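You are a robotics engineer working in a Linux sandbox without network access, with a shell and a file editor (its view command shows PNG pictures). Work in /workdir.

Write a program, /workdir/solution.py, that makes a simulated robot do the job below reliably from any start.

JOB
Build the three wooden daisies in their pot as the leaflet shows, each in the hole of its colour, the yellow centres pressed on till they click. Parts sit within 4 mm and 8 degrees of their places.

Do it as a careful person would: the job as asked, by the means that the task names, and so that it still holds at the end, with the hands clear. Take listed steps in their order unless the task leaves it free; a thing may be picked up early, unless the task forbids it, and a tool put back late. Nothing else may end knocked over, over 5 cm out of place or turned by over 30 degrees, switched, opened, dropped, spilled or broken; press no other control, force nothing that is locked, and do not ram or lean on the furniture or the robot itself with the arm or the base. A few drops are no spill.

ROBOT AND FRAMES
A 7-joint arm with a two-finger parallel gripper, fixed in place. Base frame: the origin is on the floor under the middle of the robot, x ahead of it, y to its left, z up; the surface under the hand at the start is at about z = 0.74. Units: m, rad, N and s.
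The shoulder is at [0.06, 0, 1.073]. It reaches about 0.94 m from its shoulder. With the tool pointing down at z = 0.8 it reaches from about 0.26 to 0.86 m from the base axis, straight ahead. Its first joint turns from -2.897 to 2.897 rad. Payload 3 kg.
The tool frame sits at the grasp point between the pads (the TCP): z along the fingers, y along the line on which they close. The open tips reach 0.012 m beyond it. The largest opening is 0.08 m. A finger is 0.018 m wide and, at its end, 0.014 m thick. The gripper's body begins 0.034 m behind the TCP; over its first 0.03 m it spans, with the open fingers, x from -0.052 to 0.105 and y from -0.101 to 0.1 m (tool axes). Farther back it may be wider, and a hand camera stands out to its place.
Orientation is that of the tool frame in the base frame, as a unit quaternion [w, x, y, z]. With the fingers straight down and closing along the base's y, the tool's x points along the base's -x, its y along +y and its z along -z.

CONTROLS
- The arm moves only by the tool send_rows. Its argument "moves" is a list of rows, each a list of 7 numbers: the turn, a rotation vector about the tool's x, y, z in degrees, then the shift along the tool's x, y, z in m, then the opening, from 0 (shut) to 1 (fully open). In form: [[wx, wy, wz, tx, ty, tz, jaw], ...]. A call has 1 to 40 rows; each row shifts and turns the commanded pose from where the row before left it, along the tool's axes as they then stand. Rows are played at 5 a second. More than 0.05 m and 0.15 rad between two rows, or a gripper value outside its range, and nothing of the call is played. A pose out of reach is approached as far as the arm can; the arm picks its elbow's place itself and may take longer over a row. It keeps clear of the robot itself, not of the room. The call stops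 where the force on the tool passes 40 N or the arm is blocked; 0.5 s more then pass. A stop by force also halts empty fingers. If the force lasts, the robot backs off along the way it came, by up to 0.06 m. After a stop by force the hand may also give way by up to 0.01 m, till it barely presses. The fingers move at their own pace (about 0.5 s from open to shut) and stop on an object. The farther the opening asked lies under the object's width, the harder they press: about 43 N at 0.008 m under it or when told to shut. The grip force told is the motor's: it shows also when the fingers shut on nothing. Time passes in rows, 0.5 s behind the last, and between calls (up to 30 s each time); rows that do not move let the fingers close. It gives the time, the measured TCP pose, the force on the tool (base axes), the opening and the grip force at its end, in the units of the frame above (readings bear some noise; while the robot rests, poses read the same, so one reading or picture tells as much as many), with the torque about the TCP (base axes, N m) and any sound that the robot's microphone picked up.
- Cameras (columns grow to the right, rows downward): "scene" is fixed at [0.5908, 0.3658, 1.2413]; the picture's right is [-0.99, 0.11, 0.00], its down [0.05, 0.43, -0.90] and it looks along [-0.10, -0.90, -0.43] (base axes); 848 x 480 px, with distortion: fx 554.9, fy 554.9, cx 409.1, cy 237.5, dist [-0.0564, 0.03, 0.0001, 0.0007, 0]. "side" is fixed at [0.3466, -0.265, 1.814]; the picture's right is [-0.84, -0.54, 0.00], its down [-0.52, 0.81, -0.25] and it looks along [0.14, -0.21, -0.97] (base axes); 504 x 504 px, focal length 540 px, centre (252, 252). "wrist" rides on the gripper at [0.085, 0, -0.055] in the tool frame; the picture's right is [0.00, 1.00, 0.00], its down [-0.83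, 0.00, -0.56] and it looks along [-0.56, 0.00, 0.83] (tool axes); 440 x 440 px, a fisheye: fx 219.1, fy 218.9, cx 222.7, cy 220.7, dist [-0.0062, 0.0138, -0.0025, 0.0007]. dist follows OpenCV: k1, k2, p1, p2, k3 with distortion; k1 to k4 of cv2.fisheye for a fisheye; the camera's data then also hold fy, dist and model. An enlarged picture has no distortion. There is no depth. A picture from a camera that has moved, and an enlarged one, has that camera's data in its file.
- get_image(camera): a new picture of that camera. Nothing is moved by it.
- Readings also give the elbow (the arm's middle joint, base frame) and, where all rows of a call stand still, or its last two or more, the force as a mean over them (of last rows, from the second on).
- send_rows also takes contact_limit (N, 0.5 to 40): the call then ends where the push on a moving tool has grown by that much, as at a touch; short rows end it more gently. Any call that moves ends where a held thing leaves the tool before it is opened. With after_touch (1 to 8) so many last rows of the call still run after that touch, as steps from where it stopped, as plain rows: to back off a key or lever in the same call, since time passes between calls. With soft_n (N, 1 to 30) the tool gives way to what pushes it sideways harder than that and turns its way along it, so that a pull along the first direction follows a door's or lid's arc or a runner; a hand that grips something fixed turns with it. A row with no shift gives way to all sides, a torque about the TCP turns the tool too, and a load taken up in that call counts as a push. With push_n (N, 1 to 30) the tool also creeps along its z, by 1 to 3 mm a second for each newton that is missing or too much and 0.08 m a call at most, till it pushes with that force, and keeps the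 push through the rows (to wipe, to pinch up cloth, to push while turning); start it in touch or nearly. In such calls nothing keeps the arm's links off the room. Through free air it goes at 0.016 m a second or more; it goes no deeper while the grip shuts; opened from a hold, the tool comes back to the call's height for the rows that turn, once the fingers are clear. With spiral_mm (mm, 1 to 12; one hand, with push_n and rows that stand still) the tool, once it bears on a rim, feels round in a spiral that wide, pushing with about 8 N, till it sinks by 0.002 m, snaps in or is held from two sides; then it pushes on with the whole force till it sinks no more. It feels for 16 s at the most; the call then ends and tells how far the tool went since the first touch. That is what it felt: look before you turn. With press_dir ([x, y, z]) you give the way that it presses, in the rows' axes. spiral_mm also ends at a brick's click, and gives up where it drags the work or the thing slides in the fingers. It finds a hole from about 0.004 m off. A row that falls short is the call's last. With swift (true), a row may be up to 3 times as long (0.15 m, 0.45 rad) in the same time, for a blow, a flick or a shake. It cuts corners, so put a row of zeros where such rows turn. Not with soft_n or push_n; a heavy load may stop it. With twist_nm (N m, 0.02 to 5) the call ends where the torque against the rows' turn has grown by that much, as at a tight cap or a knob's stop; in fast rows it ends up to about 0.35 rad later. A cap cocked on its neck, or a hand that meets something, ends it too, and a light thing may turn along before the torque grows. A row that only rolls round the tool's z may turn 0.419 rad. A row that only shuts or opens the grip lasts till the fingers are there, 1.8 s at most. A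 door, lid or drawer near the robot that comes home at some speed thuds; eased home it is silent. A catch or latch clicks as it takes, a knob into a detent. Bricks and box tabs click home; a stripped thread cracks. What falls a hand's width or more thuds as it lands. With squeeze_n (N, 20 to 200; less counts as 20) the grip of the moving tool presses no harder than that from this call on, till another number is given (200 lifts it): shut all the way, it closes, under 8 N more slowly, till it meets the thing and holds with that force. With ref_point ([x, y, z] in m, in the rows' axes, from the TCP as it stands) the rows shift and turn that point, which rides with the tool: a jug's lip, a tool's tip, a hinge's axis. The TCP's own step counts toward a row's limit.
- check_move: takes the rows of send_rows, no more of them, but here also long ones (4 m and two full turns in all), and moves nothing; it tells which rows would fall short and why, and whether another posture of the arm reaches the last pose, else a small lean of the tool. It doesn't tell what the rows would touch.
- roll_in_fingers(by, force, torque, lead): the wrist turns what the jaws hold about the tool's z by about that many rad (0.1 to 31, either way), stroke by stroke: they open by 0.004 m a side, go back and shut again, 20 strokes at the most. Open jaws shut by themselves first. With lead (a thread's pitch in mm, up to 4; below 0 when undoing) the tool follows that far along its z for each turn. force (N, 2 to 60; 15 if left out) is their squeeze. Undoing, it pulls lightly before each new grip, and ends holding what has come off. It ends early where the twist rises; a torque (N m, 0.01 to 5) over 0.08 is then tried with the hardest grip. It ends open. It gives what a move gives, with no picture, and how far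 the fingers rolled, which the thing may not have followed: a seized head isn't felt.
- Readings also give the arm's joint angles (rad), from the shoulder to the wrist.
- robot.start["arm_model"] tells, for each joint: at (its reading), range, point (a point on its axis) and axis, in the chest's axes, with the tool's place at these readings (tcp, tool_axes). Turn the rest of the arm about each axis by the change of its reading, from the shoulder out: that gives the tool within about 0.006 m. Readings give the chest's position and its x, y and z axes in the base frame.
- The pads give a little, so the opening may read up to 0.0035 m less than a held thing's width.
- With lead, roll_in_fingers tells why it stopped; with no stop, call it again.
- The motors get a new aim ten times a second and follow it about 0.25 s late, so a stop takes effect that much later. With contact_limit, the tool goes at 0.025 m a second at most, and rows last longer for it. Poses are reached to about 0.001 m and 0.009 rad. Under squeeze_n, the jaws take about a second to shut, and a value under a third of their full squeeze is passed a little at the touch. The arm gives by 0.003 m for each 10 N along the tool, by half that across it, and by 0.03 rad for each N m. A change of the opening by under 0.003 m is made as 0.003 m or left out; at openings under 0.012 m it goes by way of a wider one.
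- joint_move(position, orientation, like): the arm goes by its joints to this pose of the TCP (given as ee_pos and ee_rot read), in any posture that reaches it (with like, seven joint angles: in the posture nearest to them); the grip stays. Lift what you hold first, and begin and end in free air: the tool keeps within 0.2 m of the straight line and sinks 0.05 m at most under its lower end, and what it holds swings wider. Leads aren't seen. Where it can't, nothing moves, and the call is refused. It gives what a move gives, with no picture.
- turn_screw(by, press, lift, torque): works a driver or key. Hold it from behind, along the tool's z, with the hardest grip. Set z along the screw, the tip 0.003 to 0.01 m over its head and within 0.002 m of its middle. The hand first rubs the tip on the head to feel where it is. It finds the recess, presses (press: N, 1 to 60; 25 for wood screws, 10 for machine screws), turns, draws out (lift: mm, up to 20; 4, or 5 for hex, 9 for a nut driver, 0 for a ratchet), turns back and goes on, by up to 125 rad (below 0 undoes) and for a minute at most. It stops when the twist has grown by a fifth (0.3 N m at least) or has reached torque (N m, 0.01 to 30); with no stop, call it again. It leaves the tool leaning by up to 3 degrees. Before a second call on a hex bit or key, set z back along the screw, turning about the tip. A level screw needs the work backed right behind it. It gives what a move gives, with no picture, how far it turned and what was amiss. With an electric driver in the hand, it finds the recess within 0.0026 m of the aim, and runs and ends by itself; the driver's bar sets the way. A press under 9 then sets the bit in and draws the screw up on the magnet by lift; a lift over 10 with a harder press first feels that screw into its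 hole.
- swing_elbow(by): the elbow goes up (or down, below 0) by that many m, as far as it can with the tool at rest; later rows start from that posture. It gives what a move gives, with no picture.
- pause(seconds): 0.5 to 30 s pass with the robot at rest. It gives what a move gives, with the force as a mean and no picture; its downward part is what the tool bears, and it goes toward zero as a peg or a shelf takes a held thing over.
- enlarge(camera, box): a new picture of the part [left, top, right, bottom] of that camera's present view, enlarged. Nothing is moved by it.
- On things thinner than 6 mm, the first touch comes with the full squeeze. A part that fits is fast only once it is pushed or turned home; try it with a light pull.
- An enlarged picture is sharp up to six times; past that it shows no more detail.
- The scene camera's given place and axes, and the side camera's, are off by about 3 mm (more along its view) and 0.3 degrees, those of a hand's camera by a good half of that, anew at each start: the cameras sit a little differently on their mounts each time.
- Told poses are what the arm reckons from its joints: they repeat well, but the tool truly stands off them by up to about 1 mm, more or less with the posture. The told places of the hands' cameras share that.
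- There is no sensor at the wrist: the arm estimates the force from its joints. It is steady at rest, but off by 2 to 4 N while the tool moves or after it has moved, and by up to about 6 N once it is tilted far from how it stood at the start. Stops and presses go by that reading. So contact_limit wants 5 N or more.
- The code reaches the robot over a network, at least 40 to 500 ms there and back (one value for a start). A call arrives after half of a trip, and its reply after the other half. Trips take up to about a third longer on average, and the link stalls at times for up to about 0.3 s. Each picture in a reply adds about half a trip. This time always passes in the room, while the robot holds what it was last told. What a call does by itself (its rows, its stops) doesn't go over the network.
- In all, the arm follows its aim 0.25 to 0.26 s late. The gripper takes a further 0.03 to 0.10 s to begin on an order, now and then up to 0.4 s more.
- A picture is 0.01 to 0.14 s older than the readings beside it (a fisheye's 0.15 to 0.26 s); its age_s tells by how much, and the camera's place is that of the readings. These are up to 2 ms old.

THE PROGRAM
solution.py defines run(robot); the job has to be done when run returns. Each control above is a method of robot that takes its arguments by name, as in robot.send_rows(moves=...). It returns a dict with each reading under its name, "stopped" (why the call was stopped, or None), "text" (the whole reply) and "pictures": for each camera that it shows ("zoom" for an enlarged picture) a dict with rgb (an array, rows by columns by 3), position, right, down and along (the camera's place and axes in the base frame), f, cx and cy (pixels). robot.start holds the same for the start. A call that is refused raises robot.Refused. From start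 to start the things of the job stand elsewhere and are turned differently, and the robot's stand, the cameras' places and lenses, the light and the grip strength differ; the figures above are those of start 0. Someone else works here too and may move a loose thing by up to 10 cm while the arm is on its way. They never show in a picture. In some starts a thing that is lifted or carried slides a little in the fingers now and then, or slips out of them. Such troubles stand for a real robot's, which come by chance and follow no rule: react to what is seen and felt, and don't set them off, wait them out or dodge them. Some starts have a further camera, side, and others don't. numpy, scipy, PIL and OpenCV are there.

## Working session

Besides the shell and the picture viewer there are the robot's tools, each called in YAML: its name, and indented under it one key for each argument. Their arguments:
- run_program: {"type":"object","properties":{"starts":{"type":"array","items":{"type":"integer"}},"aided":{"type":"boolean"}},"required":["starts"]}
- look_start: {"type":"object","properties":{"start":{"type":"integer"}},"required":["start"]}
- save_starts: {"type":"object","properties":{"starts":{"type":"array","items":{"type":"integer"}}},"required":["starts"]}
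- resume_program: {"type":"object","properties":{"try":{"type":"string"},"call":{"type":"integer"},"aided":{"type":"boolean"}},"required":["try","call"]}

Start 0 reads:
clock: 0.0
ee_pos: [0.244, -0.4849, 1.0968]
ee_rot: [0.001, 0.002, 1.0, 0.001]
ft_force: [0.0, 0.0, 0.0]
wrist_torque: [0.0, 0.0, 0.0]
opening: 0.08
finger_force: 0.1
joint angles: [-1.155, -0.103, -0.051, 2.122, -0.003, 1.124, -1.203]
elbow: [0.0759, -0.0469, 1.3961]
chest position: [-0.0, -0.0001, 1.073]
chest axes: [[1.0, 0.0, 0.0], [0.0, 1.0, 0.0], [0.0, 0.0, 1.0]]
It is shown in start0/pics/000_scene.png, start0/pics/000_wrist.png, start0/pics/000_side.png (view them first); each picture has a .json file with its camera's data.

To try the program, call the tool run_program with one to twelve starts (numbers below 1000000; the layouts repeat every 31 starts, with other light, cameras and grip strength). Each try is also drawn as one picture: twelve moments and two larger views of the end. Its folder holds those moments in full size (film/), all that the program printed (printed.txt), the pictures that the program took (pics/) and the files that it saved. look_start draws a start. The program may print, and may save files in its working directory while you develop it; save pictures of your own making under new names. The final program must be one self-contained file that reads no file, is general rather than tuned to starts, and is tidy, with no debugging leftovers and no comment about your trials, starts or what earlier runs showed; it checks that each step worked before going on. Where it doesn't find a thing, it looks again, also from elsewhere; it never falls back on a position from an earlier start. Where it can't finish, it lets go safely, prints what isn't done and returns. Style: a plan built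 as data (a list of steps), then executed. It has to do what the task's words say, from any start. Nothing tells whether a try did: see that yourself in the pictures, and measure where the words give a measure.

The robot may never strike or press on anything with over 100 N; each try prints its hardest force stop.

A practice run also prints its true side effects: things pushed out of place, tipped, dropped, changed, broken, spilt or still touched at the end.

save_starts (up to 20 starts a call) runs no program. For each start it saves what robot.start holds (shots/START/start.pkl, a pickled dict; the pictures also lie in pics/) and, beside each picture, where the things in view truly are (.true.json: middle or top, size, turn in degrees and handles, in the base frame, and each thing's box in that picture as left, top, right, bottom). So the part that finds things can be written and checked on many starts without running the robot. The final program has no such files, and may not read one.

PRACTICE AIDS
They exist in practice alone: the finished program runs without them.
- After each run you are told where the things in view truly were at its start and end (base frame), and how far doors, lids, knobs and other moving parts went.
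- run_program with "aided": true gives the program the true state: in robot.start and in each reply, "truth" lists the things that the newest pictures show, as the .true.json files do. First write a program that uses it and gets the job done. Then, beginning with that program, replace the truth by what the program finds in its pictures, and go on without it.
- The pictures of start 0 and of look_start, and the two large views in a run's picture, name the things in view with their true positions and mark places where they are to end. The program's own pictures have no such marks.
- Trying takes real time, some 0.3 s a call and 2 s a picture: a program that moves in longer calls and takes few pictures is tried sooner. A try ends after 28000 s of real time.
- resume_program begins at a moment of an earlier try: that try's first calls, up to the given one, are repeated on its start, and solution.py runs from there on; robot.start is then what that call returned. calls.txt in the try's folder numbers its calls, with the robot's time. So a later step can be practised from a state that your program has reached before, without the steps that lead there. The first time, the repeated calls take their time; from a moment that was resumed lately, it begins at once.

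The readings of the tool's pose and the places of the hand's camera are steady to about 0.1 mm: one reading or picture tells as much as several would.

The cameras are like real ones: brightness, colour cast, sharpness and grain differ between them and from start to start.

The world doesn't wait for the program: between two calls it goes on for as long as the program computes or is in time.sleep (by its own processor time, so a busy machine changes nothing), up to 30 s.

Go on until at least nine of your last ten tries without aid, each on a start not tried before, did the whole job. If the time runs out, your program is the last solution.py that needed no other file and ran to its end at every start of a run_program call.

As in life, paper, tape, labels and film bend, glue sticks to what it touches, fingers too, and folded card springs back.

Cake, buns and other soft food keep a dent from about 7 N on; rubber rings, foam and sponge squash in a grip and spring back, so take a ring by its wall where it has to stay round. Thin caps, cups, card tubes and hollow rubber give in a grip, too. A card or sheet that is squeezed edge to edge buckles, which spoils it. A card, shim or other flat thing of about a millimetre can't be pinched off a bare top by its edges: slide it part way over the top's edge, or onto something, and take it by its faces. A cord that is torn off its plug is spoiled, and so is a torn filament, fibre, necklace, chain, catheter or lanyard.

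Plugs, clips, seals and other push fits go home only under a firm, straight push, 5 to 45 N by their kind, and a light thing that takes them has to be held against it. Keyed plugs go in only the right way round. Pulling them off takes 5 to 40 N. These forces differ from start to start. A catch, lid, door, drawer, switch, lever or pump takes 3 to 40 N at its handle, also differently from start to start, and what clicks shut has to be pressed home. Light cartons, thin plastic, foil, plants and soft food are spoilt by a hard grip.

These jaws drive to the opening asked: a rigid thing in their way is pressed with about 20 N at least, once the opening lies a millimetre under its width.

```bash
cd /workdir; ls -laR . | head -50; cat start0/pics/*.json; nproc; python3 -c "import cv2, scipy, numpy; print(cv2.__version__, scipy.__version__, numpy.__version__)"; pip list 2>/dev/null
```

```text
.:
total 16
drwxr-xr-x  4 agent agent 4096 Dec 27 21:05 .
drwxr-xr-x 22 root  root  4096 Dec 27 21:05 ..
drwxr-xr-x  2 agent agent 4096 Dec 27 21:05 pics
drwxr-xr-x  3 agent agent 4096 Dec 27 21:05 start0

./pics:
total 8
drwxr-xr-x 2 agent agent 4096 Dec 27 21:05 .
drwxr-xr-x 4 agent agent 4096 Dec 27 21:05 ..

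./start0:
total 12
drwxr-xr-x 3 agent agent 4096 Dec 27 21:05 .
drwxr-xr-x 4 agent agent 4096 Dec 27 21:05 ..
drwxr-xr-x 2 agent agent 4096 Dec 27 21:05 pics

./start0/pics:
total 1252
drwxr-xr-x 2 agent agent   4096 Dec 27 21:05 .
drwxr-xr-x 3 agent agent   4096 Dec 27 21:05 ..
-rw-r--r-- 1 agent agent    271 Jan  1  1970 000_scene.json
-rw-r--r-- 1 agent agent 629884 Jan  1  1970 000_scene.png
-rw-r--r-- 1 agent agent    198 Jan  1  1970 000_side.json
-rw-r--r-- 1 agent agent 370787 Jan  1  1970 000_side.png
-rw-r--r-- 1 agent agent    272 Jan  1  1970 000_wrist.json
-rw-r--r-- 1 agent agent 257627 Jan  1  1970 000_wrist.png
{"position": [0.5908, 0.3658, 1.2413], "right": [-0.9943, 0.1071, 0.0], "down": [0.046, 0.4272, -0.903], "along": [-0.0967, -0.8978, -0.4297], "f": 554.9, "cx": 409.1, "cy": 237.5, "fy": 554.9, "dist": [-0.0564, 0.03, 0.0001, 0.0007, 0], "model": "radial", "age_s": 0.12}{"position": [0.3466, -0.265, 1.814], "right": [-0.8414, -0.5404, 0.0], "down": [-0.5229, 0.8142, -0.2522], "along": [0.1363, -0.2122, -0.9677], "f": 540.2, "cx": 252.0, "cy": 252.0, "age_s": 0.098}{"position": [0.1592, -0.485, 1.1523], "right": [0.0034, 1.0, 0.0024], "down": [0.8256, -0.0042, 0.5643], "along": [0.5643, 0.0002, -0.8256], "f": 219.1, "cx": 222.7, "cy": 220.7, "fy": 218.9, "dist": [-0.0062, 0.0138, -0.0025, 0.0007], "model": "fisheye", "age_s": 0.233}2
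4.12.0 1.16.1 2.3.5
```

View /workdir/start0/pics/000_scene.png

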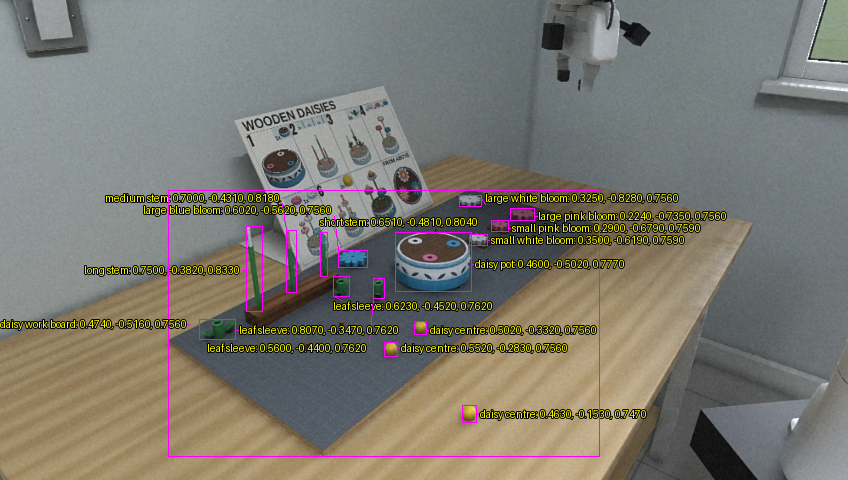

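View /workdir/start0/pics/000_wrist.png

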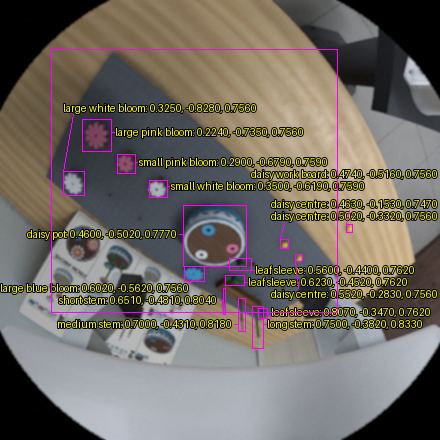

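View /workdir/start0/pics/000_side.png

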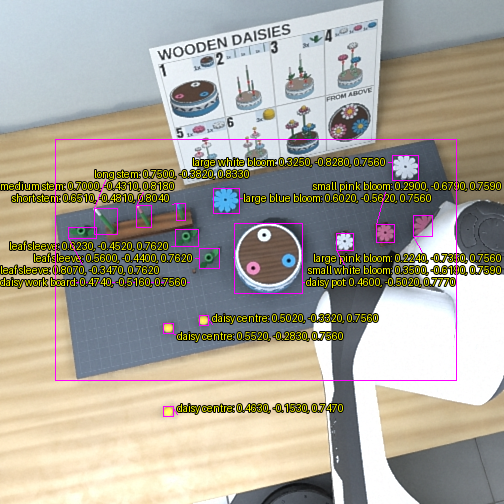

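save_starts:
  starts: [0,1,2,3,4,5,6,7,8,9,10,11,12,13,14,15,16,17,18,19]

```text
shots/0: start.pkl, pics/000_scene.true.json, pics/000_wrist.true.json, pics/000_side.true.json
shots/1: start.pkl, pics/000_scene.true.json, pics/000_wrist.true.json, pics/000_side.true.json
shots/2: start.pkl, pics/000_scene.true.json, pics/000_wrist.true.json, pics/000_side.true.json
shots/3: start.pkl, pics/000_scene.true.json, pics/000_wrist.true.json, pics/000_side.true.json
shots/4: start.pkl, pics/000_scene.true.json, pics/000_wrist.true.json, pics/000_side.true.json
shots/5: start.pkl, pics/000_scene.true.json, pics/000_wrist.true.json, pics/000_side.true.json
shots/6: start.pkl, pics/000_scene.true.json, pics/000_wrist.true.json, pics/000_side.true.json
shots/7: start.pkl, pics/000_scene.true.json, pics/000_wrist.true.json, pics/000_side.true.json
shots/8: start.pkl, pics/000_scene.true.json, pics/000_wrist.true.json, pics/000_side.true.json
shots/9: start.pkl, pics/000_scene.true.json, pics/000_wrist.true.json, pics/000_side.true.json
shots/10: start.pkl, pics/000_scene.true.json, pics/000_wrist.true.json, pics/000_side.true.json
shots/11: start.pkl, pics/000_scene.true.json, pics/000_wrist.true.json, pics/000_side.true.json
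shots/12: start.pkl, pics/000_scene.true.json, pics/000_wrist.true.json, pics/000_side.true.json
shots/13: start.pkl, pics/000_scene.true.json, pics/000_wrist.true.json, pics/000_side.true.json
shots/14: start.pkl, pics/000_scene.true.json, pics/000_wrist.true.json, pics/000_side.true.json
shots/15: start.pkl, pics/000_scene.true.json, pics/000_wrist.true.json, pics/000_side.true.json
shots/16: start.pkl, pics/000_scene.true.json, pics/000_wrist.true.json, pics/000_side.true.json
shots/17: start.pkl, pics/000_scene.true.json, pics/000_wrist.true.json, pics/000_side.true.json
shots/18: start.pkl, pics/000_scene.true.json, pics/000_wrist.true.json, pics/000_side.true.json
shots/19: start.pkl, pics/000_scene.true.json, pics/000_wrist.true.json, pics/000_side.true.json
```

```bash
cd /workdir; cat > solution.py <<'E'
import numpy as np, pickle
def run(robot):
    s=robot.start
    for k,v in s.items():
        if k!='pictures': print(k, v)
    print(dir(robot))
    r=robot.enlarge(camera='scene', box=[230,80,440,280])
    print(r['text'])
    r=robot.enlarge(camera='scene', box=[230,80,340,190])
    r=robot.enlarge(camera='scene', box=[320,80,430,190])
    r=robot.enlarge(camera='scene', box=[260,165,370,275])
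    r=robot.enlarge(camera='scene', box=[330,140,440,250])
    r=robot.enlarge(camera='side', box=[140,0,390,190])
    r=robot.enlarge(camera='scene', box=[190,210,390,350])
    r=robot.enlarge(camera='scene', box=[380,180,540,300])
    print({k:(v if k!='rgb' else v.shape) for k,v in r['pictures']['zoom'].items()})
E
```

```text
(no output)
```

run_program:
  starts: [0]
  aided: true

```text
start 0: the program ran to its end; ended at 3 s after 8 calls; force stops 0; side effects: none; picture: runs/002_start0/film.png
truly, at the start (base frame, m): short stem middle [0.651, -0.481, 0.804], turned -135.0 degrees; leaf sleeve middle [0.623, -0.452, 0.762], turned 70.0 degrees; large blue bloom middle [0.602, -0.562, 0.756], turned -152.0 degrees; medium stem middle [0.7, -0.431, 0.818], turned -135.0 degrees; leaf sleeve middle [0.56, -0.44, 0.762], turned 81.0 degrees; large pink bloom middle [0.224, -0.735, 0.756], turned -83.0 degrees; small white bloom middle [0.35, -0.619, 0.759], turned -135.0 degrees; long stem middle [0.75, -0.382, 0.833], turned -135.0 degrees; leaf sleeve middle [0.807, -0.347, 0.762], turned -148.0 degrees; large white bloom middle [0.325, -0.828, 0.756], turned -176.0 degrees; small pink bloom middle [0.29, -0.679, 0.759], turned -135.0 degrees; daisy centre middle [0.502, -0.332, 0.756], turned -135.0 degrees; daisy centre middle [0.552, -0.283, 0.756], turned -135.0 degrees; daisy centre middle [0.463, -0.153, 0.747], turned -117.0 degrees; daisy pot middle [0.46, -0.502, 0.777], turned -135.0 degrees; daisy work board middle [0.474, -0.516, 0.756], turned -135.0 degrees
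truly, at the end (base frame, m): short stem middle [0.651, -0.481, 0.804], turned -135.0 degrees; leaf sleeve middle [0.623, -0.452, 0.762], turned 70.0 degrees; large blue bloom middle [0.602, -0.562, 0.756], turned -152.0 degrees; medium stem middle [0.7, -0.431, 0.818], turned -135.0 degrees; leaf sleeve middle [0.56, -0.44, 0.762], turned 81.0 degrees; large pink bloom middle [0.224, -0.735, 0.756], turned -83.0 degrees; small white bloom middle [0.35, -0.619, 0.759], turned -135.0 degrees; long stem middle [0.75, -0.382, 0.833], turned -135.0 degrees; leaf sleeve middle [0.807, -0.347, 0.762], turned -148.0 degrees; large white bloom middle [0.325, -0.828, 0.756], turned -176.0 degrees; small pink bloom middle [0.29, -0.679, 0.759], turned -135.0 degrees; daisy centre middle [0.502, -0.332, 0.756], turned -135.0 degrees; daisy centre middle [0.552, -0.283, 0.756], turned -135.0 degrees; daisy centre middle [0.463, -0.153, 0.747], turned -117.0 degrees; daisy pot middle [0.46, -0.502, 0.777], turned -135.0 degrees; daisy work board middle [0.474, -0.516, 0.756], turned -135.0 degrees
.054, 0.051, 0.014], 'yaw': -176.0, 'tilt': 0, 'foot_top_z': [0.749, 0.763]}, {'name': 'small pink bloom', 'centre': [0.29, -0.679, 0.759], 'size': [0.036, 0.036, 0.008], 'yaw': -135.0, 'tilt': 0, 'foot_top_z': [0.755, 0.763]}, {'name': 'daisy centre', 'centre': [0.502, -0.332, 0.756], 'size': [0.018, 0.017, 0.015], 'yaw': -135.0, 'tilt': 0, 'foot_top_z': [0.749, 0.764]}, {'name': 'daisy centre', 'centre': [0.552, -0.283, 0.756], 'size': [0.018, 0.017, 0.015], 'yaw': -135.0, 'tilt': 0, 'foot_top_z': [0.749, 0.764]}, {'name': 'daisy centre', 'centre': [0.463, -0.153, 0.747], 'size': [0.018, 0.017, 0.015], 'yaw': -117.0, 'tilt': 0, 'foot_top_z': [0.74, 0.755]}, {'name': 'daisy pot', 'centre':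 [0.46, -0.502, 0.777], 'size': [0.132, 0.132, 0.056], 'yaw': -135.0, 'tilt': 0, 'foot_top_z': [0.749, 0.805]}, {'name': 'daisy work board', 'centre': [0.474, -0.516, 0.756], 'size': [0.82, 0.34, 0.033], 'yaw': -135.0, 'tilt': 0, 'foot_top_z': [0.74, 0.773]}]
arm_model {'at': [-1.15593, -0.10385, -0.05096, 2.12197, -0.00314, 1.12469, -1.20218], 'range': [[-2.86234, 2.86234], [-1.72788, 1.72788], [-2.86234, 2.86234], [0.10472, 3.03687], [-2.86234, 2.86234], [-0.57596, 3.12414], [-3.64774, 2.07694]], 'point': [[0.06, 0.0, 0.0], [0.06, 0.0, 0.0], [0.0468, 0.03, 0.3143], [0.076, -0.0467, 0.3228], [0.2124, -0.4034, 0.2311], [0.2124, -0.4034, 0.2311], [0.244, -0.4854, 0.1239]], 'axis': [[0.0, 0.0, 1.0], [0.9152, 0.403, 0.0], [-0.0418, 0.0949, 0.9946], [0.9345, 0.356, 0.0053], [0.3231, -0.8417, -0.4327], [0.934, 0.3573, 0.0025], [0.0018, 0.0022, -1.0]], 'slides': [False, False, False, False, False, False, False], 'tcp': [0.2442, -0.4851, 0.0239], 'tool_axes': [[-1.0, 0.0032, -0.0018], [0.0032, 1.0, 0.0022], [0.0018, 0.0022, -1.0]]}
['Refused', '__class__', '__delattr__', '__dict__', '__dir__', '__doc__', '__eq__', '__firstlineno__', '__format__', '__ge__', '__getattr__', '__getattribute__', '__getstate__', '__gt__', '__hash__', '__init__', '__init_subclass__', '__le__', '__lt__', '__module__', '__ne__', '__new__', '__reduce__', '__reduce_ex__', '__repr__', '__setattr__', '__sizeof__', '__static_attributes__', '__str__', '__subclasshook__', '__weakref__', '_answer', '_n', 'start']
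2.39 times; it has an f, cx and cy of its own
{'position': array([0.5908, 0.3658, 1.2413]), 'right': array([-0.9943,  0.1071,  0.    ]), 'down': array([ 0.046 ,  0.4272, -0.903 ]), 'along': array([-0.0967, -0.8978, -0.4297]), 'f': 2219.6, 'cx': 219.5, 'cy': 230.8, 'age_s': 0.114, 'rgb': (482, 848, 3)}
```

```bash
cd /workdir; ls -R runs | head -50; cat runs/002_start0/printed.txt | cut -c1-1500; cat runs/002_start0/calls.txt; cat shots/0/pics/000_scene.true.json
```

```text
runs:
002_start0

runs/002_start0:
calls.txt
film
film.png
pics
printed.txt
solution.py

runs/002_start0/film:
00_0s.png
01_0s.png
02_0s.png
03_0s.png
04_0s.png
05_0s.png
06_3s.png
07_3s.png
08_3s.png
09_3s.png
10_3s.png
11_3s.png

runs/002_start0/pics:
000_scene.json
000_scene.png
000_side.json
000_side.png
000_wrist.json
000_wrist.png
001_zoom.json
001_zoom.png
002_zoom.json
002_zoom.png
003_zoom.json
003_zoom.png
004_zoom.json
004_zoom.png
005_zoom.json
005_zoom.png
006_zoom.json
006_zoom.png
007_zoom.json
007_zoom.png
008_zoom.json
008_zoom.png
stopped None
text clock: 0.0
ee_pos: [0.244, -0.4849, 1.0968]
ee_rot: [0.001, 0.002, 1.0, 0.001]
ft_force: [0.0, 0.0, 0.0]
wrist_torque: [0.0, 0.0, 0.0]
opening: 0.08
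finger_force: 0.1
joint angles: [-1.155, -0.103, -0.051, 2.122, -0.003, 1.124, -1.203]
elbow: [0.0759, -0.0469, 1.3961]
chest position: [-0.0, -0.0001, 1.073]
chest axes: [[1.0, 0.0, 0.0], [0.0, 1.0, 0.0], [0.0, 0.0, 1.0]]
clock 0.0
ee_pos [0.244, -0.4849, 1.0968]
ee_rot [0.001, 0.002, 1.0, 0.001]
ft_force [0.0, 0.0, 0.0]
wrist_torque [0.0, 0.0, 0.0]
opening 0.08
finger_force 0.1
joint angles [-1.155, -0.103, -0.051, 2.122, -0.003, 1.124, -1.203]
elbow [0.0759, -0.0469, 1.3961]
chest position [-0.0, -0.0001, 1.073]
chest axes [[1.0, 0.0, 0.0], [0.0, 1.0, 0.0], [0.0, 0.0, 1.0]]
truth [{'name': 'short stem', 'centre': [0.651, -0.481, 0.804], 'size': [0.008, 0.008, 0.102], 'yaw': -135.0, 'tilt': 0, 'foot_top_z': [0.753, 0.855]}, {'name': 'leaf sleeve', 'centre': [0.623, -0.452, 0.762], 'size': [0.056, 0.015, 0.026], 'yaw': 70.0, 'tilt': 0, 'foot_top_z': [0.749, 0.775]}, {'name': 'large blue bloom', 'centre': [0.602, -0.562, 0.756], 'size': [0.054, 0.051, 0.014], 'yaw': -152.0, 'tilt': 0, 'foot_top_z': [0.749, 0.763]}, {'name': 'medium stem', 'centre': [0.7, -0.431, 0.818], 'size': [0.008, 0.008, 0.13], 'yaw': -135.0, 'tilt': 0, 'foot_top_z': [0.753, 0.883]}, {'name': 'leaf sleeve', 'centre': [0.56, -0.44, 0.762], 'size': [0.056, 0.015, 0.026], 'yaw': 81.0, 'tilt': 0, 'foot_top_z': [0.749, 0.775]}, {'name': 'large pink bloom', 'centre': [0.224, -0.735, 0.756], 'size': [0.054, 0.051, 0.014], 'yaw': -83.0, 'tilt': 0, 'foot_top_z': [0.749, 0.763]}, {'name': 'small white bloom', 'centre': [0.35, -0.619, 0.759], 'size': [0.036, 0.036, 0.008], 'yaw': -135.0, 'tilt': 0, 'foot_top_z': [0.755, 0.763]}, {'name': 'long stem', 'centre': [0.75, -0.382, 0.833], 'size': [0.008, 0.008, 0.16], 'yaw': -135.0, 'tilt': 0, 'foot_top_z': [0.753, 0.913]}, {'name': 'leaf sleeve', 'centre': [0.807,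 -0.347, 0.762], 'size': [0.056, 0.015, 0.026], 'yaw': -148.0, 'tilt': 0, 'foot_top_z': [0.749, 0.775]}, {'name': 'large white bloom', 'centre': [0.325, -0.828, 0.756], 'size': [0.054, 0.051, 0.014], 'yaw': -176.0, 'tilt': 0, 'foot_top_z': [0.749, 0.763]}, {'name': 'small pink bloom'
arm_model {'at': [-1.15593, -0.10385, -0.05096, 2.12197, -0.00314, 1.12469, -1.20218], 'range': [[-2.86234, 2.86234], [-1.72788, 1.72788], [-2.86234, 2.86234], [0.10472, 3.03687], [-2.86234, 2.86234], [-0.57596, 3.12414], [-3.64774, 2.07694]], 'point': [[0.06, 0.0, 0.0], [0.06, 0.0, 0.0], [0.0468, 0.03, 0.3143], [0.076, -0.0467, 0.3228], [0.2124, -0.4034, 0.2311], [0.2124, -0.4034, 0.2311], [0.244, -0.4854, 0.1239]], 'axis': [[0.0, 0.0, 1.0], [0.9152, 0.403, 0.0], [-0.0418, 0.0949, 0.9946], [0.9345, 0.356, 0.0053], [0.3231, -0.8417, -0.4327], [0.934, 0.3573, 0.0025], [0.0018, 0.0022, -1.0]], 'slides': [False, False, False, False, False, False, False], 'tcp': [0.2442, -0.4851, 0.0239], 'tool_axes': [[-1.0, 0.0032, -0.0018], [0.0032, 1.0, 0.0022], [0.0018, 0.0022, -1.0]]}
['Refused', '__class__', '__delattr__', '__dict__', '__dir__', '__doc__', '__eq__', '__firstlineno__', '__format__', '__ge__', '__getattr__', '__getattribute__', '__getstate__', '__gt__', '__hash__', '__init__', '__init_subclass__', '__le__', '__lt__', '__module__', '__ne__', '__new__', '__reduce__', '__reduce_ex__', '__repr__', '__setattr__', '__sizeof__', '__static_attributes__', '__str__', '__subclasshook__', '__weakref__', '_answer', '_n', 'start']
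2.39 times; it has an f, cx and cy of its own
{'position': array([0.5908, 0.3658, 1.2413]), 'right': array([-0.9943,  0.1071,  0.    ]), 'down': array([ 0.046 ,  0.4272, -0.903 ]), 'along': array([-0.0967, -0.8978, -0.4297]), 'f': 2219.6, 'cx': 219.5, 'cy': 230.8, 'age_s': 0.114, 'rgb': (482, 848, 3)}
1 0.1 s enlarge
2 0.5 s enlarge
3 0.8 s enlarge
4 1.1 s enlarge
5 1.5 s enlarge
6 1.8 s enlarge
7 2.1 s enlarge
8 2.4 s enlarge
{"time_s": 0.0, "things": [{"name": "short stem", "centre": [0.651, -0.481, 0.804], "size": [0.008, 0.008, 0.102], "yaw": -135.0, "tilt": 0, "foot_top_z": [0.753, 0.855], "box": [320, 232, 327, 276]}, {"name": "leaf sleeve", "centre": [0.623, -0.452, 0.762], "size": [0.056, 0.015, 0.026], "yaw": 70.0, "tilt": 0, "foot_top_z": [0.749, 0.775], "box": [333, 276, 349, 296]}, {"name": "large blue bloom", "centre": [0.602, -0.562, 0.756], "size": [0.054, 0.051, 0.014], "yaw": -152.0, "tilt": 0, "foot_top_z": [0.749, 0.763], "box": [338, 250, 367, 267]}, {"name": "medium stem", "centre": [0.7, -0.431, 0.818], "size": [0.008, 0.008, 0.13], "yaw": -135.0, "tilt": 0, "foot_top_z": [0.753, 0.883], "box": [286, 230, 296, 292]}, {"name": "leaf sleeve", "centre": [0.56, -0.44, 0.762], "size": [0.056, 0.015, 0.026], "yaw": 81.0, "tilt": 0, "foot_top_z": [0.749, 0.775], "box": [373, 278, 384, 298]}, {"name": "large pink bloom", "centre": [0.224, -0.735, 0.756], "size": [0.054, 0.051, 0.014], "yaw": -83.0, "tilt": 0, "foot_top_z": [0.749, 0.763], "box": [510, 208, 534, 220]}, {"name": "small white bloom", "centre": [0.35, -0.619, 0.759], "size": [0.036, 0.036, 0.008], "yaw": -135.0, "tilt": 0, "foot_top_z": [0.755, 0.763], "box": [469, 234, 487, 245]}, {"name": "long stem", "centre": [0.75, -0.382, 0.833], "size": [0.008, 0.008, 0.16], "yaw": -135.0, "tilt": 0, "foot_top_z":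 [0.753, 0.913], "box": [246, 226, 262, 311]}, {"name": "leaf sleeve", "centre": [0.807, -0.347, 0.762], "size": [0.056, 0.015, 0.026], "yaw": -148.0, "tilt": 0, "foot_top_z": [0.749, 0.775], "box": [199, 319, 235, 339]}, {"name": "large white bloom", "centre": [0.325, -0.828, 0.756], "size": [0.054, 0.051, 0.014], "yaw": -176.0, "tilt": 0, "foot_top_z": [0.749, 0.763], "box": [459, 195, 481, 206]}, {"name": "small pink bloom", "centre": [0.29, -0.679, 0.759], "size": [0.036, 0.036, 0.008], "yaw": -135.0, "tilt": 0, "foot_top_z": [0.755, 0.763], "box": [491, 220, 508, 231]}, {"name": "daisy centre", "centre": [0.502, -0.332, 0.756], "size": [0.018, 0.017, 0.015], "yaw": -135.0, "tilt": 0, "foot_top_z": [0.749, 0.764], "box": [414, 321, 426, 334]}, {"name": "daisy centre", "centre": [0.552, -0.283, 0.756], "size": [0.018, 0.017, 0.015], "yaw": -135.0, "tilt": 0, "foot_top_z": [0.749, 0.764], "box": [384, 342, 397, 356]}, {"name": "daisy centre", "centre": [0.463, -0.153, 0.747], "size": [0.018, 0.017, 0.015], "yaw": -117.0, "tilt": 0, "foot_top_z": [0.74, 0.755], "box": [462, 405, 476, 422]}, {"name": "daisy pot", "centre": [0.46, -0.502, 0.777], "size": [0.132, 0.132, 0.056], "yaw": -135.0, "tilt": 0, "foot_top_z": [0.749, 0.805], "box": [395, 232, 471, 291]}, {"name": "daisy work board", "centre": [0.474, -0.516, 0.756], "size": [0.82, 0.34, 0.033], "yaw": -135.0, "tilt": 0, "foot_top_z": [0.74, 0.773], "box": [168, 190, 599, 456]}]}
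```

View /workdir/runs/002_start0/pics/001_zoom.png

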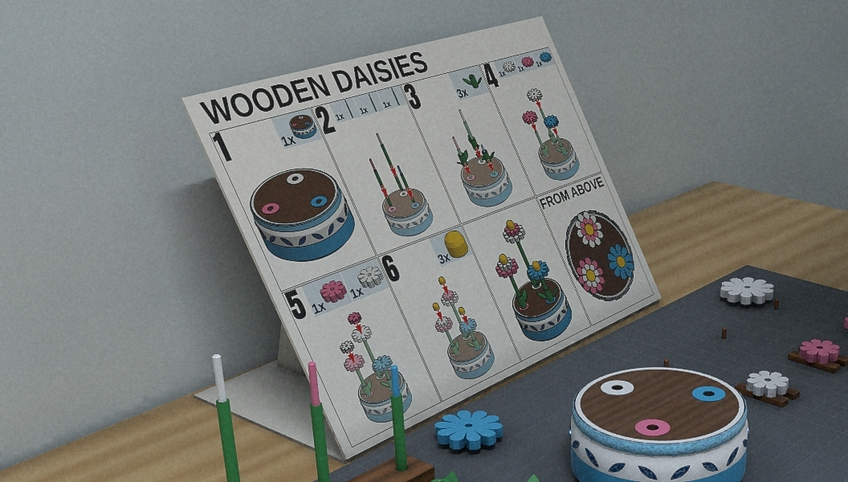

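View /workdir/runs/002_start0/pics/006_zoom.png

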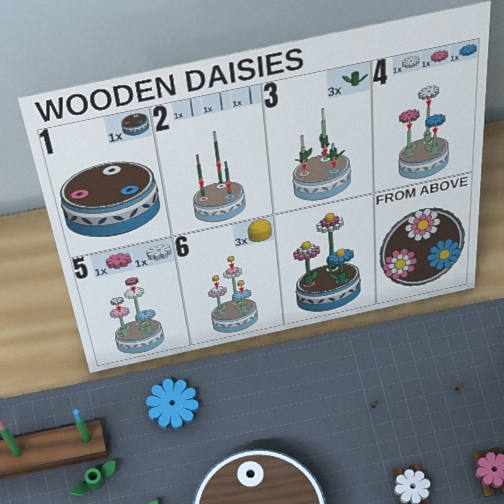

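View /workdir/runs/002_start0/pics/007_zoom.png

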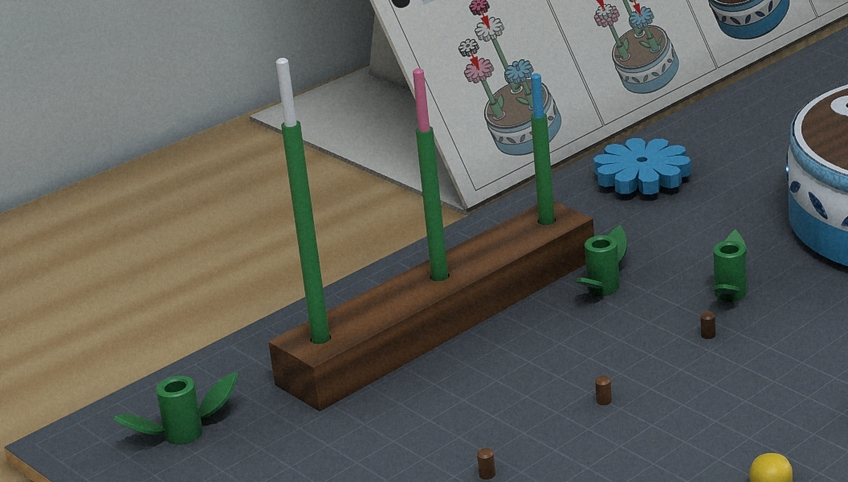

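View /workdir/runs/002_start0/pics/008_zoom.png

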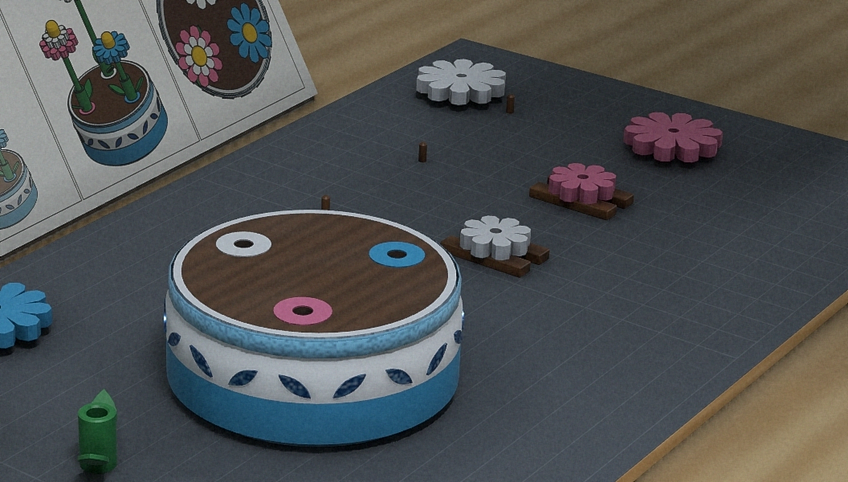

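View /workdir/runs/002_start0/film.png

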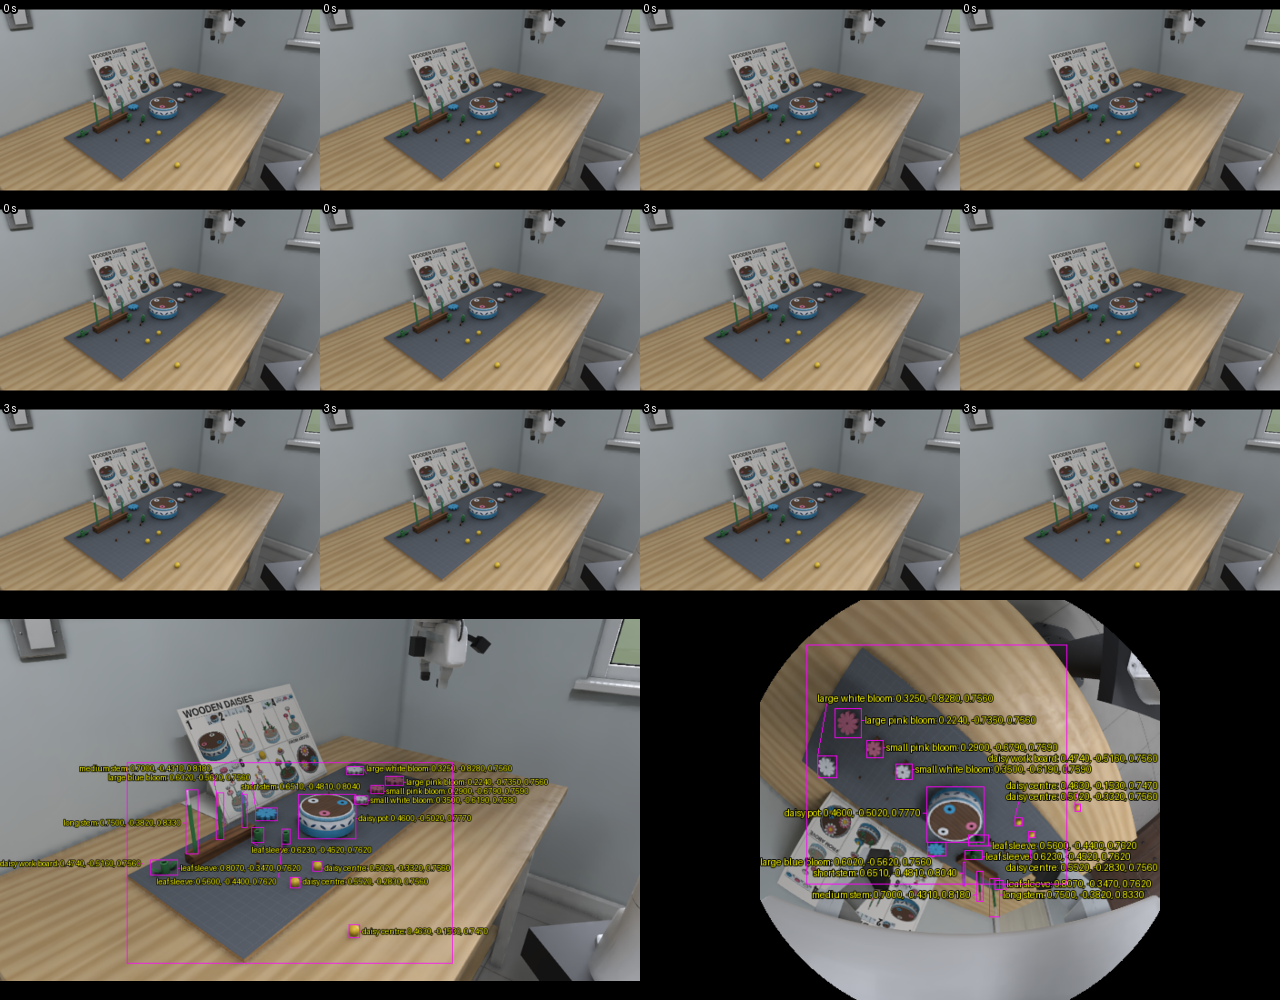

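View /workdir/runs/002_start0/pics/002_zoom.png

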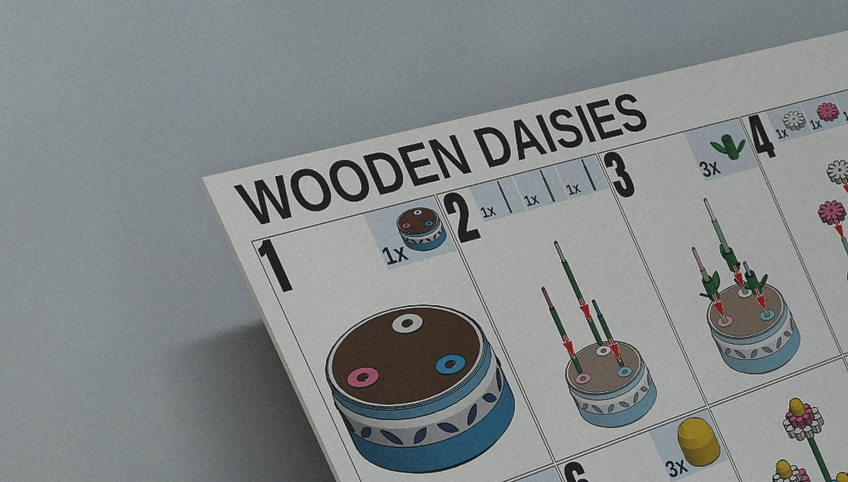

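View /workdir/runs/002_start0/pics/004_zoom.png

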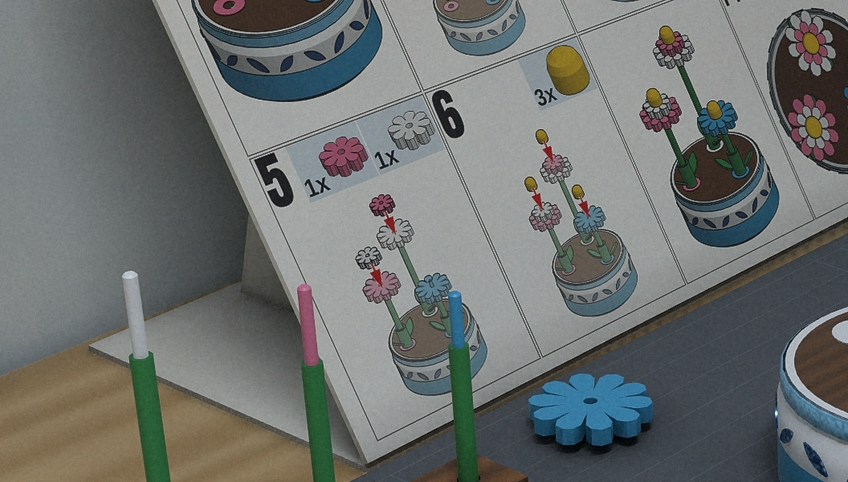

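View /workdir/runs/002_start0/pics/005_zoom.png

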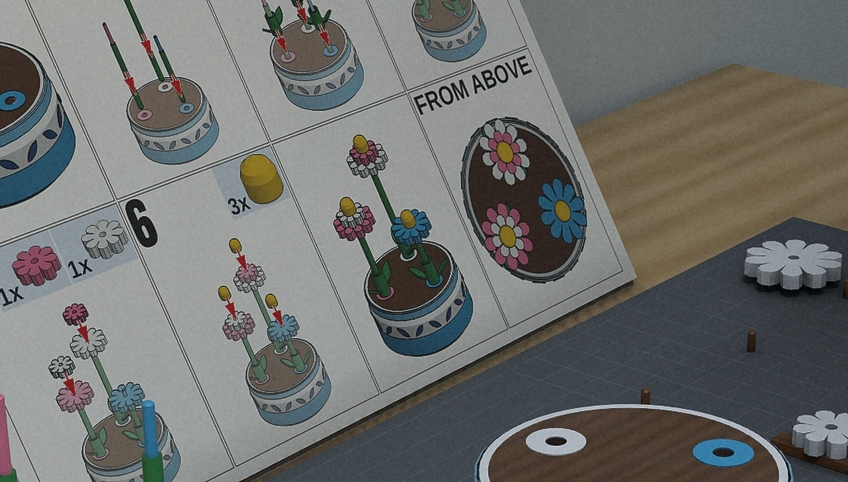

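save_starts:
  starts: [31,32,33,34,35,36,37,38,39,40,41,42,43,44,45,46,47,48,49,50]

```text
shots/31: start.pkl, pics/000_scene.true.json, pics/000_wrist.true.json, pics/000_side.true.json
shots/32: start.pkl, pics/000_scene.true.json, pics/000_wrist.true.json, pics/000_side.true.json
shots/33: start.pkl, pics/000_scene.true.json, pics/000_wrist.true.json, pics/000_side.true.json
shots/34: start.pkl, pics/000_scene.true.json, pics/000_wrist.true.json, pics/000_side.true.json
shots/35: start.pkl, pics/000_scene.true.json, pics/000_wrist.true.json, pics/000_side.true.json
shots/36: start.pkl, pics/000_scene.true.json, pics/000_wrist.true.json, pics/000_side.true.json
shots/37: start.pkl, pics/000_scene.true.json, pics/000_wrist.true.json, pics/000_side.true.json
shots/38: start.pkl, pics/000_scene.true.json, pics/000_wrist.true.json, pics/000_side.true.json
shots/39: start.pkl, pics/000_scene.true.json, pics/000_wrist.true.json, pics/000_side.true.json
shots/40: start.pkl, pics/000_scene.true.json, pics/000_wrist.true.json, pics/000_side.true.json
shots/41: start.pkl, pics/000_scene.true.json, pics/000_wrist.true.json, pics/000_side.true.json
shots/42: start.pkl, pics/000_scene.true.json, pics/000_wrist.true.json, pics/000_side.true.json
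shots/43: start.pkl, pics/000_scene.true.json, pics/000_wrist.true.json, pics/000_side.true.json
shots/44: start.pkl, pics/000_scene.true.json, pics/000_wrist.true.json, pics/000_side.true.json
shots/45: start.pkl, pics/000_scene.true.json, pics/000_wrist.true.json, pics/000_side.true.json
shots/46: start.pkl, pics/000_scene.true.json, pics/000_wrist.true.json, pics/000_side.true.json
shots/47: start.pkl, pics/000_scene.true.json, pics/000_wrist.true.json, pics/000_side.true.json
shots/48: start.pkl, pics/000_scene.true.json, pics/000_wrist.true.json, pics/000_side.true.json
shots/49: start.pkl, pics/000_scene.true.json, pics/000_wrist.true.json, pics/000_side.true.json
shots/50: start.pkl, pics/000_scene.true.json, pics/000_wrist.true.json, pics/000_side.true.json
```

```bash
cd /workdir; cat > mont.py <<'E'
import pickle, numpy as np, cv2, sys, json
def load(s): return pickle.load(open(f'shots/{s}/start.pkl','rb'))
for cam,(w,h),n,groups in [('scene',(636,360),3,[range(0,9),range(9,20)]),('side',(400,400),5,[range(0,20)]),('wrist',(400,400),5,[range(0,20)])]:
    for gi,g in enumerate(groups):
        ims=[]
        for s in g:
            d=load(s)
            im=cv2.resize(d['pictures'][cam]['rgb'][:,:,::-1].copy(),(w,h),interpolation=cv2.INTER_AREA) if cam in d['pictures'] else np.zeros((h,w,3),np.uint8)
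            cv2.putText(im,str(s),(5,25),0,0.9,(0,0,255),2); ims.append(im)
        while len(ims)%n: ims.append(np.zeros((h,w,3),np.uint8))
        cv2.imwrite(f'/tmp/m_{cam}{gi}.png',np.vstack([np.hstack(ims[i:i+n]) for i in range(0,len(ims),n)]))
for s in range(20):
    d=load(s)
    T={}
    print('---',s,d['ee_pos'],d['ee_rot'],d['joint angles'], d['chest position'], {k:np.round(v['position'],2).tolist() for k,v in d['pictures'].items()})
E
python3 mont.py
```

```text
--- 0 [0.244, -0.4849, 1.0968] [0.001, 0.002, 1.0, 0.001] [-1.155, -0.103, -0.051, 2.122, -0.003, 1.124, -1.203] [-0.0, -0.0001, 1.073] {'scene': [0.59, 0.37, 1.24], 'wrist': [0.16, -0.48, 1.15], 'side': [0.35, -0.26, 1.81]}
--- 1 [0.5182, -0.0417, 1.0713] [0.0, 0.0, 1.0, 0.0] [-0.052, -0.26, -0.038, 2.356, -0.012, 1.045, -0.082] [-0.0001, -0.0001, 1.0732] {'scene': [0.21, 0.7, 1.27], 'wrist': [0.43, -0.04, 1.13], 'side': [0.46, 0.02, 1.79]}
--- 2 [0.4131, -0.0366, 1.0242] [0.001, 0.0, 1.0, 0.001] [-0.091, -0.548, -0.014, 2.735, -0.007, 0.953, -0.098] [0.0, -0.0001, 1.073] {'scene': [0.07, 0.9, 1.39], 'wrist': [0.33, -0.04, 1.08], 'side': [0.15, 0.05, 2.07]}
--- 3 [0.4596, 0.0453, 1.1065] [0.0, -0.001, 1.0, 0.0] [0.089, -0.475, 0.021, 2.457, 0.01, 1.159, 0.103] [-0.0, -0.0002, 1.073] {'scene': [0.29, 0.86, 1.24], 'wrist': [0.37, 0.05, 1.16], 'side': [0.76, 0.14, 1.82]}
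--- 4 [0.3921, 0.1205, 1.0484] [0.0, -0.001, 1.0, 0.0] [0.415, -0.588, -0.065, 2.697, -0.042, 1.033, 0.382] [-0.0002, -0.0, 1.0733] {'scene': [0.07, 0.74, 1.13], 'wrist': [0.31, 0.12, 1.1], 'side': [0.4, 0.02, 1.81]}
--- 5 [0.3947, -0.0201, 1.112] [0.0, 0.0, 1.0, 0.0] [0.007, -0.709, -0.058, 2.611, -0.038, 1.237, -0.023] [0.0, -0.0, 1.0732] {'scene': [0.06, 0.74, 1.08], 'wrist': [0.31, -0.02, 1.17], 'side': [0.41, 0.18, 1.77]}
--- 6 [0.4326, 0.2196, 1.0168] [0.0, -0.001, 1.0, -0.001] [0.531, -0.276, 0.002, 2.522, -0.002, 0.897, 0.532] [-0.0, -0.0001, 1.0732] {'scene': [0.14, -0.75, 1.12], 'wrist': [0.35, 0.22, 1.07], 'side': [0.34, -0.25, 1.73]}
--- 7 [0.5213, 0.027, 1.0612] [0.0, 0.0, 1.0, 0.0] [0.056, -0.243, 0.002, 2.367, 0.002, 1.018, 0.058] [0.0, 0.0, 1.0729] {'scene': [0.06, -0.77, 1.18], 'wrist': [0.44, 0.03, 1.12], 'side': [0.45, 0.16, 1.79]}
--- 8 [0.456, 0.0352, 1.0455] [0.0, 0.0, 1.0, 0.0] [0.075, -0.429, 0.014, 2.583, 0.007, 0.99, 0.082] [0.0, 0.0, 1.073] {'scene': [0.35, 0.65, 1.26], 'wrist': [0.37, 0.03, 1.1], 'side': [0.29, 0.15, 2.09]}
--- 9 [0.4524, -0.1351, 1.0657] [0.0, 0.0, 1.0, 0.0] [-0.234, -0.396, -0.093, 2.498, -0.042, 1.04, -0.298] [0.0001, 0.0001, 1.0732] {'scene': [0.18, -0.91, 1.09], 'wrist': [0.37, -0.14, 1.12], 'side': [0.36, 0.1, 1.82]}
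--- 10 [0.4653, -0.1913, 1.1105] [0.0, 0.0, 1.0, 0.0] [0.017, -0.361, -0.415, 2.318, -0.155, 1.162, -0.312] [0.0001, 0.0, 1.073] {'scene': [0.32, 0.66, 1.24], 'wrist': [0.38, -0.19, 1.17], 'side': [0.45, 0.12, 1.75]}
--- 11 [0.4224, 0.218, 1.1143] [0.0, 0.001, 1.0, 0.0] [0.518, -0.412, 0.021, 2.384, 0.009, 1.169, 0.534] [-0.0, -0.0, 1.073] {'scene': [0.24, 0.68, 1.16], 'wrist': [0.34, 0.22, 1.17], 'side': [0.78, -0.06, 1.8]}
--- 12 [0.4094, -0.1777, 1.0123] [0.001, 0.001, 1.0, 0.0] [-0.061, -0.433, -0.41, 2.644, -0.213, 0.908, -0.304] [-0.0, 0.0001, 1.0731] {'scene': [-0.2, 0.9, 1.26], 'wrist': [0.32, -0.18, 1.07], 'side': [0.39, 0.22, 1.8]}
--- 13 [0.4522, -0.1749, 1.0218] [0.0, 0.0, 1.0, 0.001] [0.195, -0.353, -0.602, 2.519, -0.244, 0.934, -0.229] [0.0003, -0.0001, 1.073] {'scene': [0.18, -0.75, 1.16], 'wrist': [0.37, -0.17, 1.08], 'side': [0.28, 0.18, 1.75]}
--- 14 [0.4331, -0.0659, 1.0747] [0.0, 0.0, 1.0, 0.0] [-0.15, -0.525, -0.023, 2.581, -0.012, 1.086, -0.164] [0.0001, 0.0001, 1.073] {'scene': [0.18, -0.72, 1.15], 'wrist': [0.35, -0.07, 1.13], 'side': [0.62, 0.2, 1.83]}
--- 15 [0.3109, -0.2682, 1.0863] [0.0, 0.0, 1.0, 0.0] [-0.583, -0.59, -0.213, 2.587, -0.129, 1.138, -0.707] [-0.0001, 0.0001, 1.0728] {'scene': [0.04, 0.6, 1.24], 'wrist': [0.23, -0.27, 1.14], 'side': [0.41, 0.03, 1.85]}
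--- 16 [0.396, 0.3292, 1.0717] [0.0, 0.001, 1.0, 0.001] [0.742, -0.229, 0.03, 2.325, 0.009, 1.045, 0.77] [-0.0, -0.0, 1.0729] {'scene': [0.28, 0.81, 1.1], 'wrist': [0.31, 0.33, 1.13], 'side': [0.34, -0.13, 1.76]}
--- 17 [0.4226, 0.2378, 1.0618] [0.0, 0.0, 1.0, 0.0] [0.548, -0.332, 0.03, 2.45, 0.01, 1.023, 0.571] [-0.0001, -0.0001, 1.073] {'scene': [0.06, -0.6, 1.22], 'wrist': [0.34, 0.24, 1.12], 'side': [0.39, 0.06, 1.77]}
--- 18 [0.5221, -0.1371, 1.0882] [-0.001, 0.0, 1.0, 0.0] [0.126, -0.225, -0.391, 2.258, -0.096, 1.096, -0.213] [0.0001, -0.0, 1.0729] {'scene': [0.51, 0.39, 1.09], 'wrist': [0.44, -0.14, 1.14], 'side': [0.26, -0.35, 1.81]}
--- 19 [0.5016, 0.2292, 1.0304] [0.0, 0.0, 1.0, 0.0] [0.468, -0.101, 0.01, 2.299, 0.002, 0.944, 0.478] [0.0001, -0.0, 1.073] {'scene': [0.27, 0.87, 1.08], 'wrist': [0.42, 0.23, 1.09], 'side': [0.42, 0.12, 1.82]}
```

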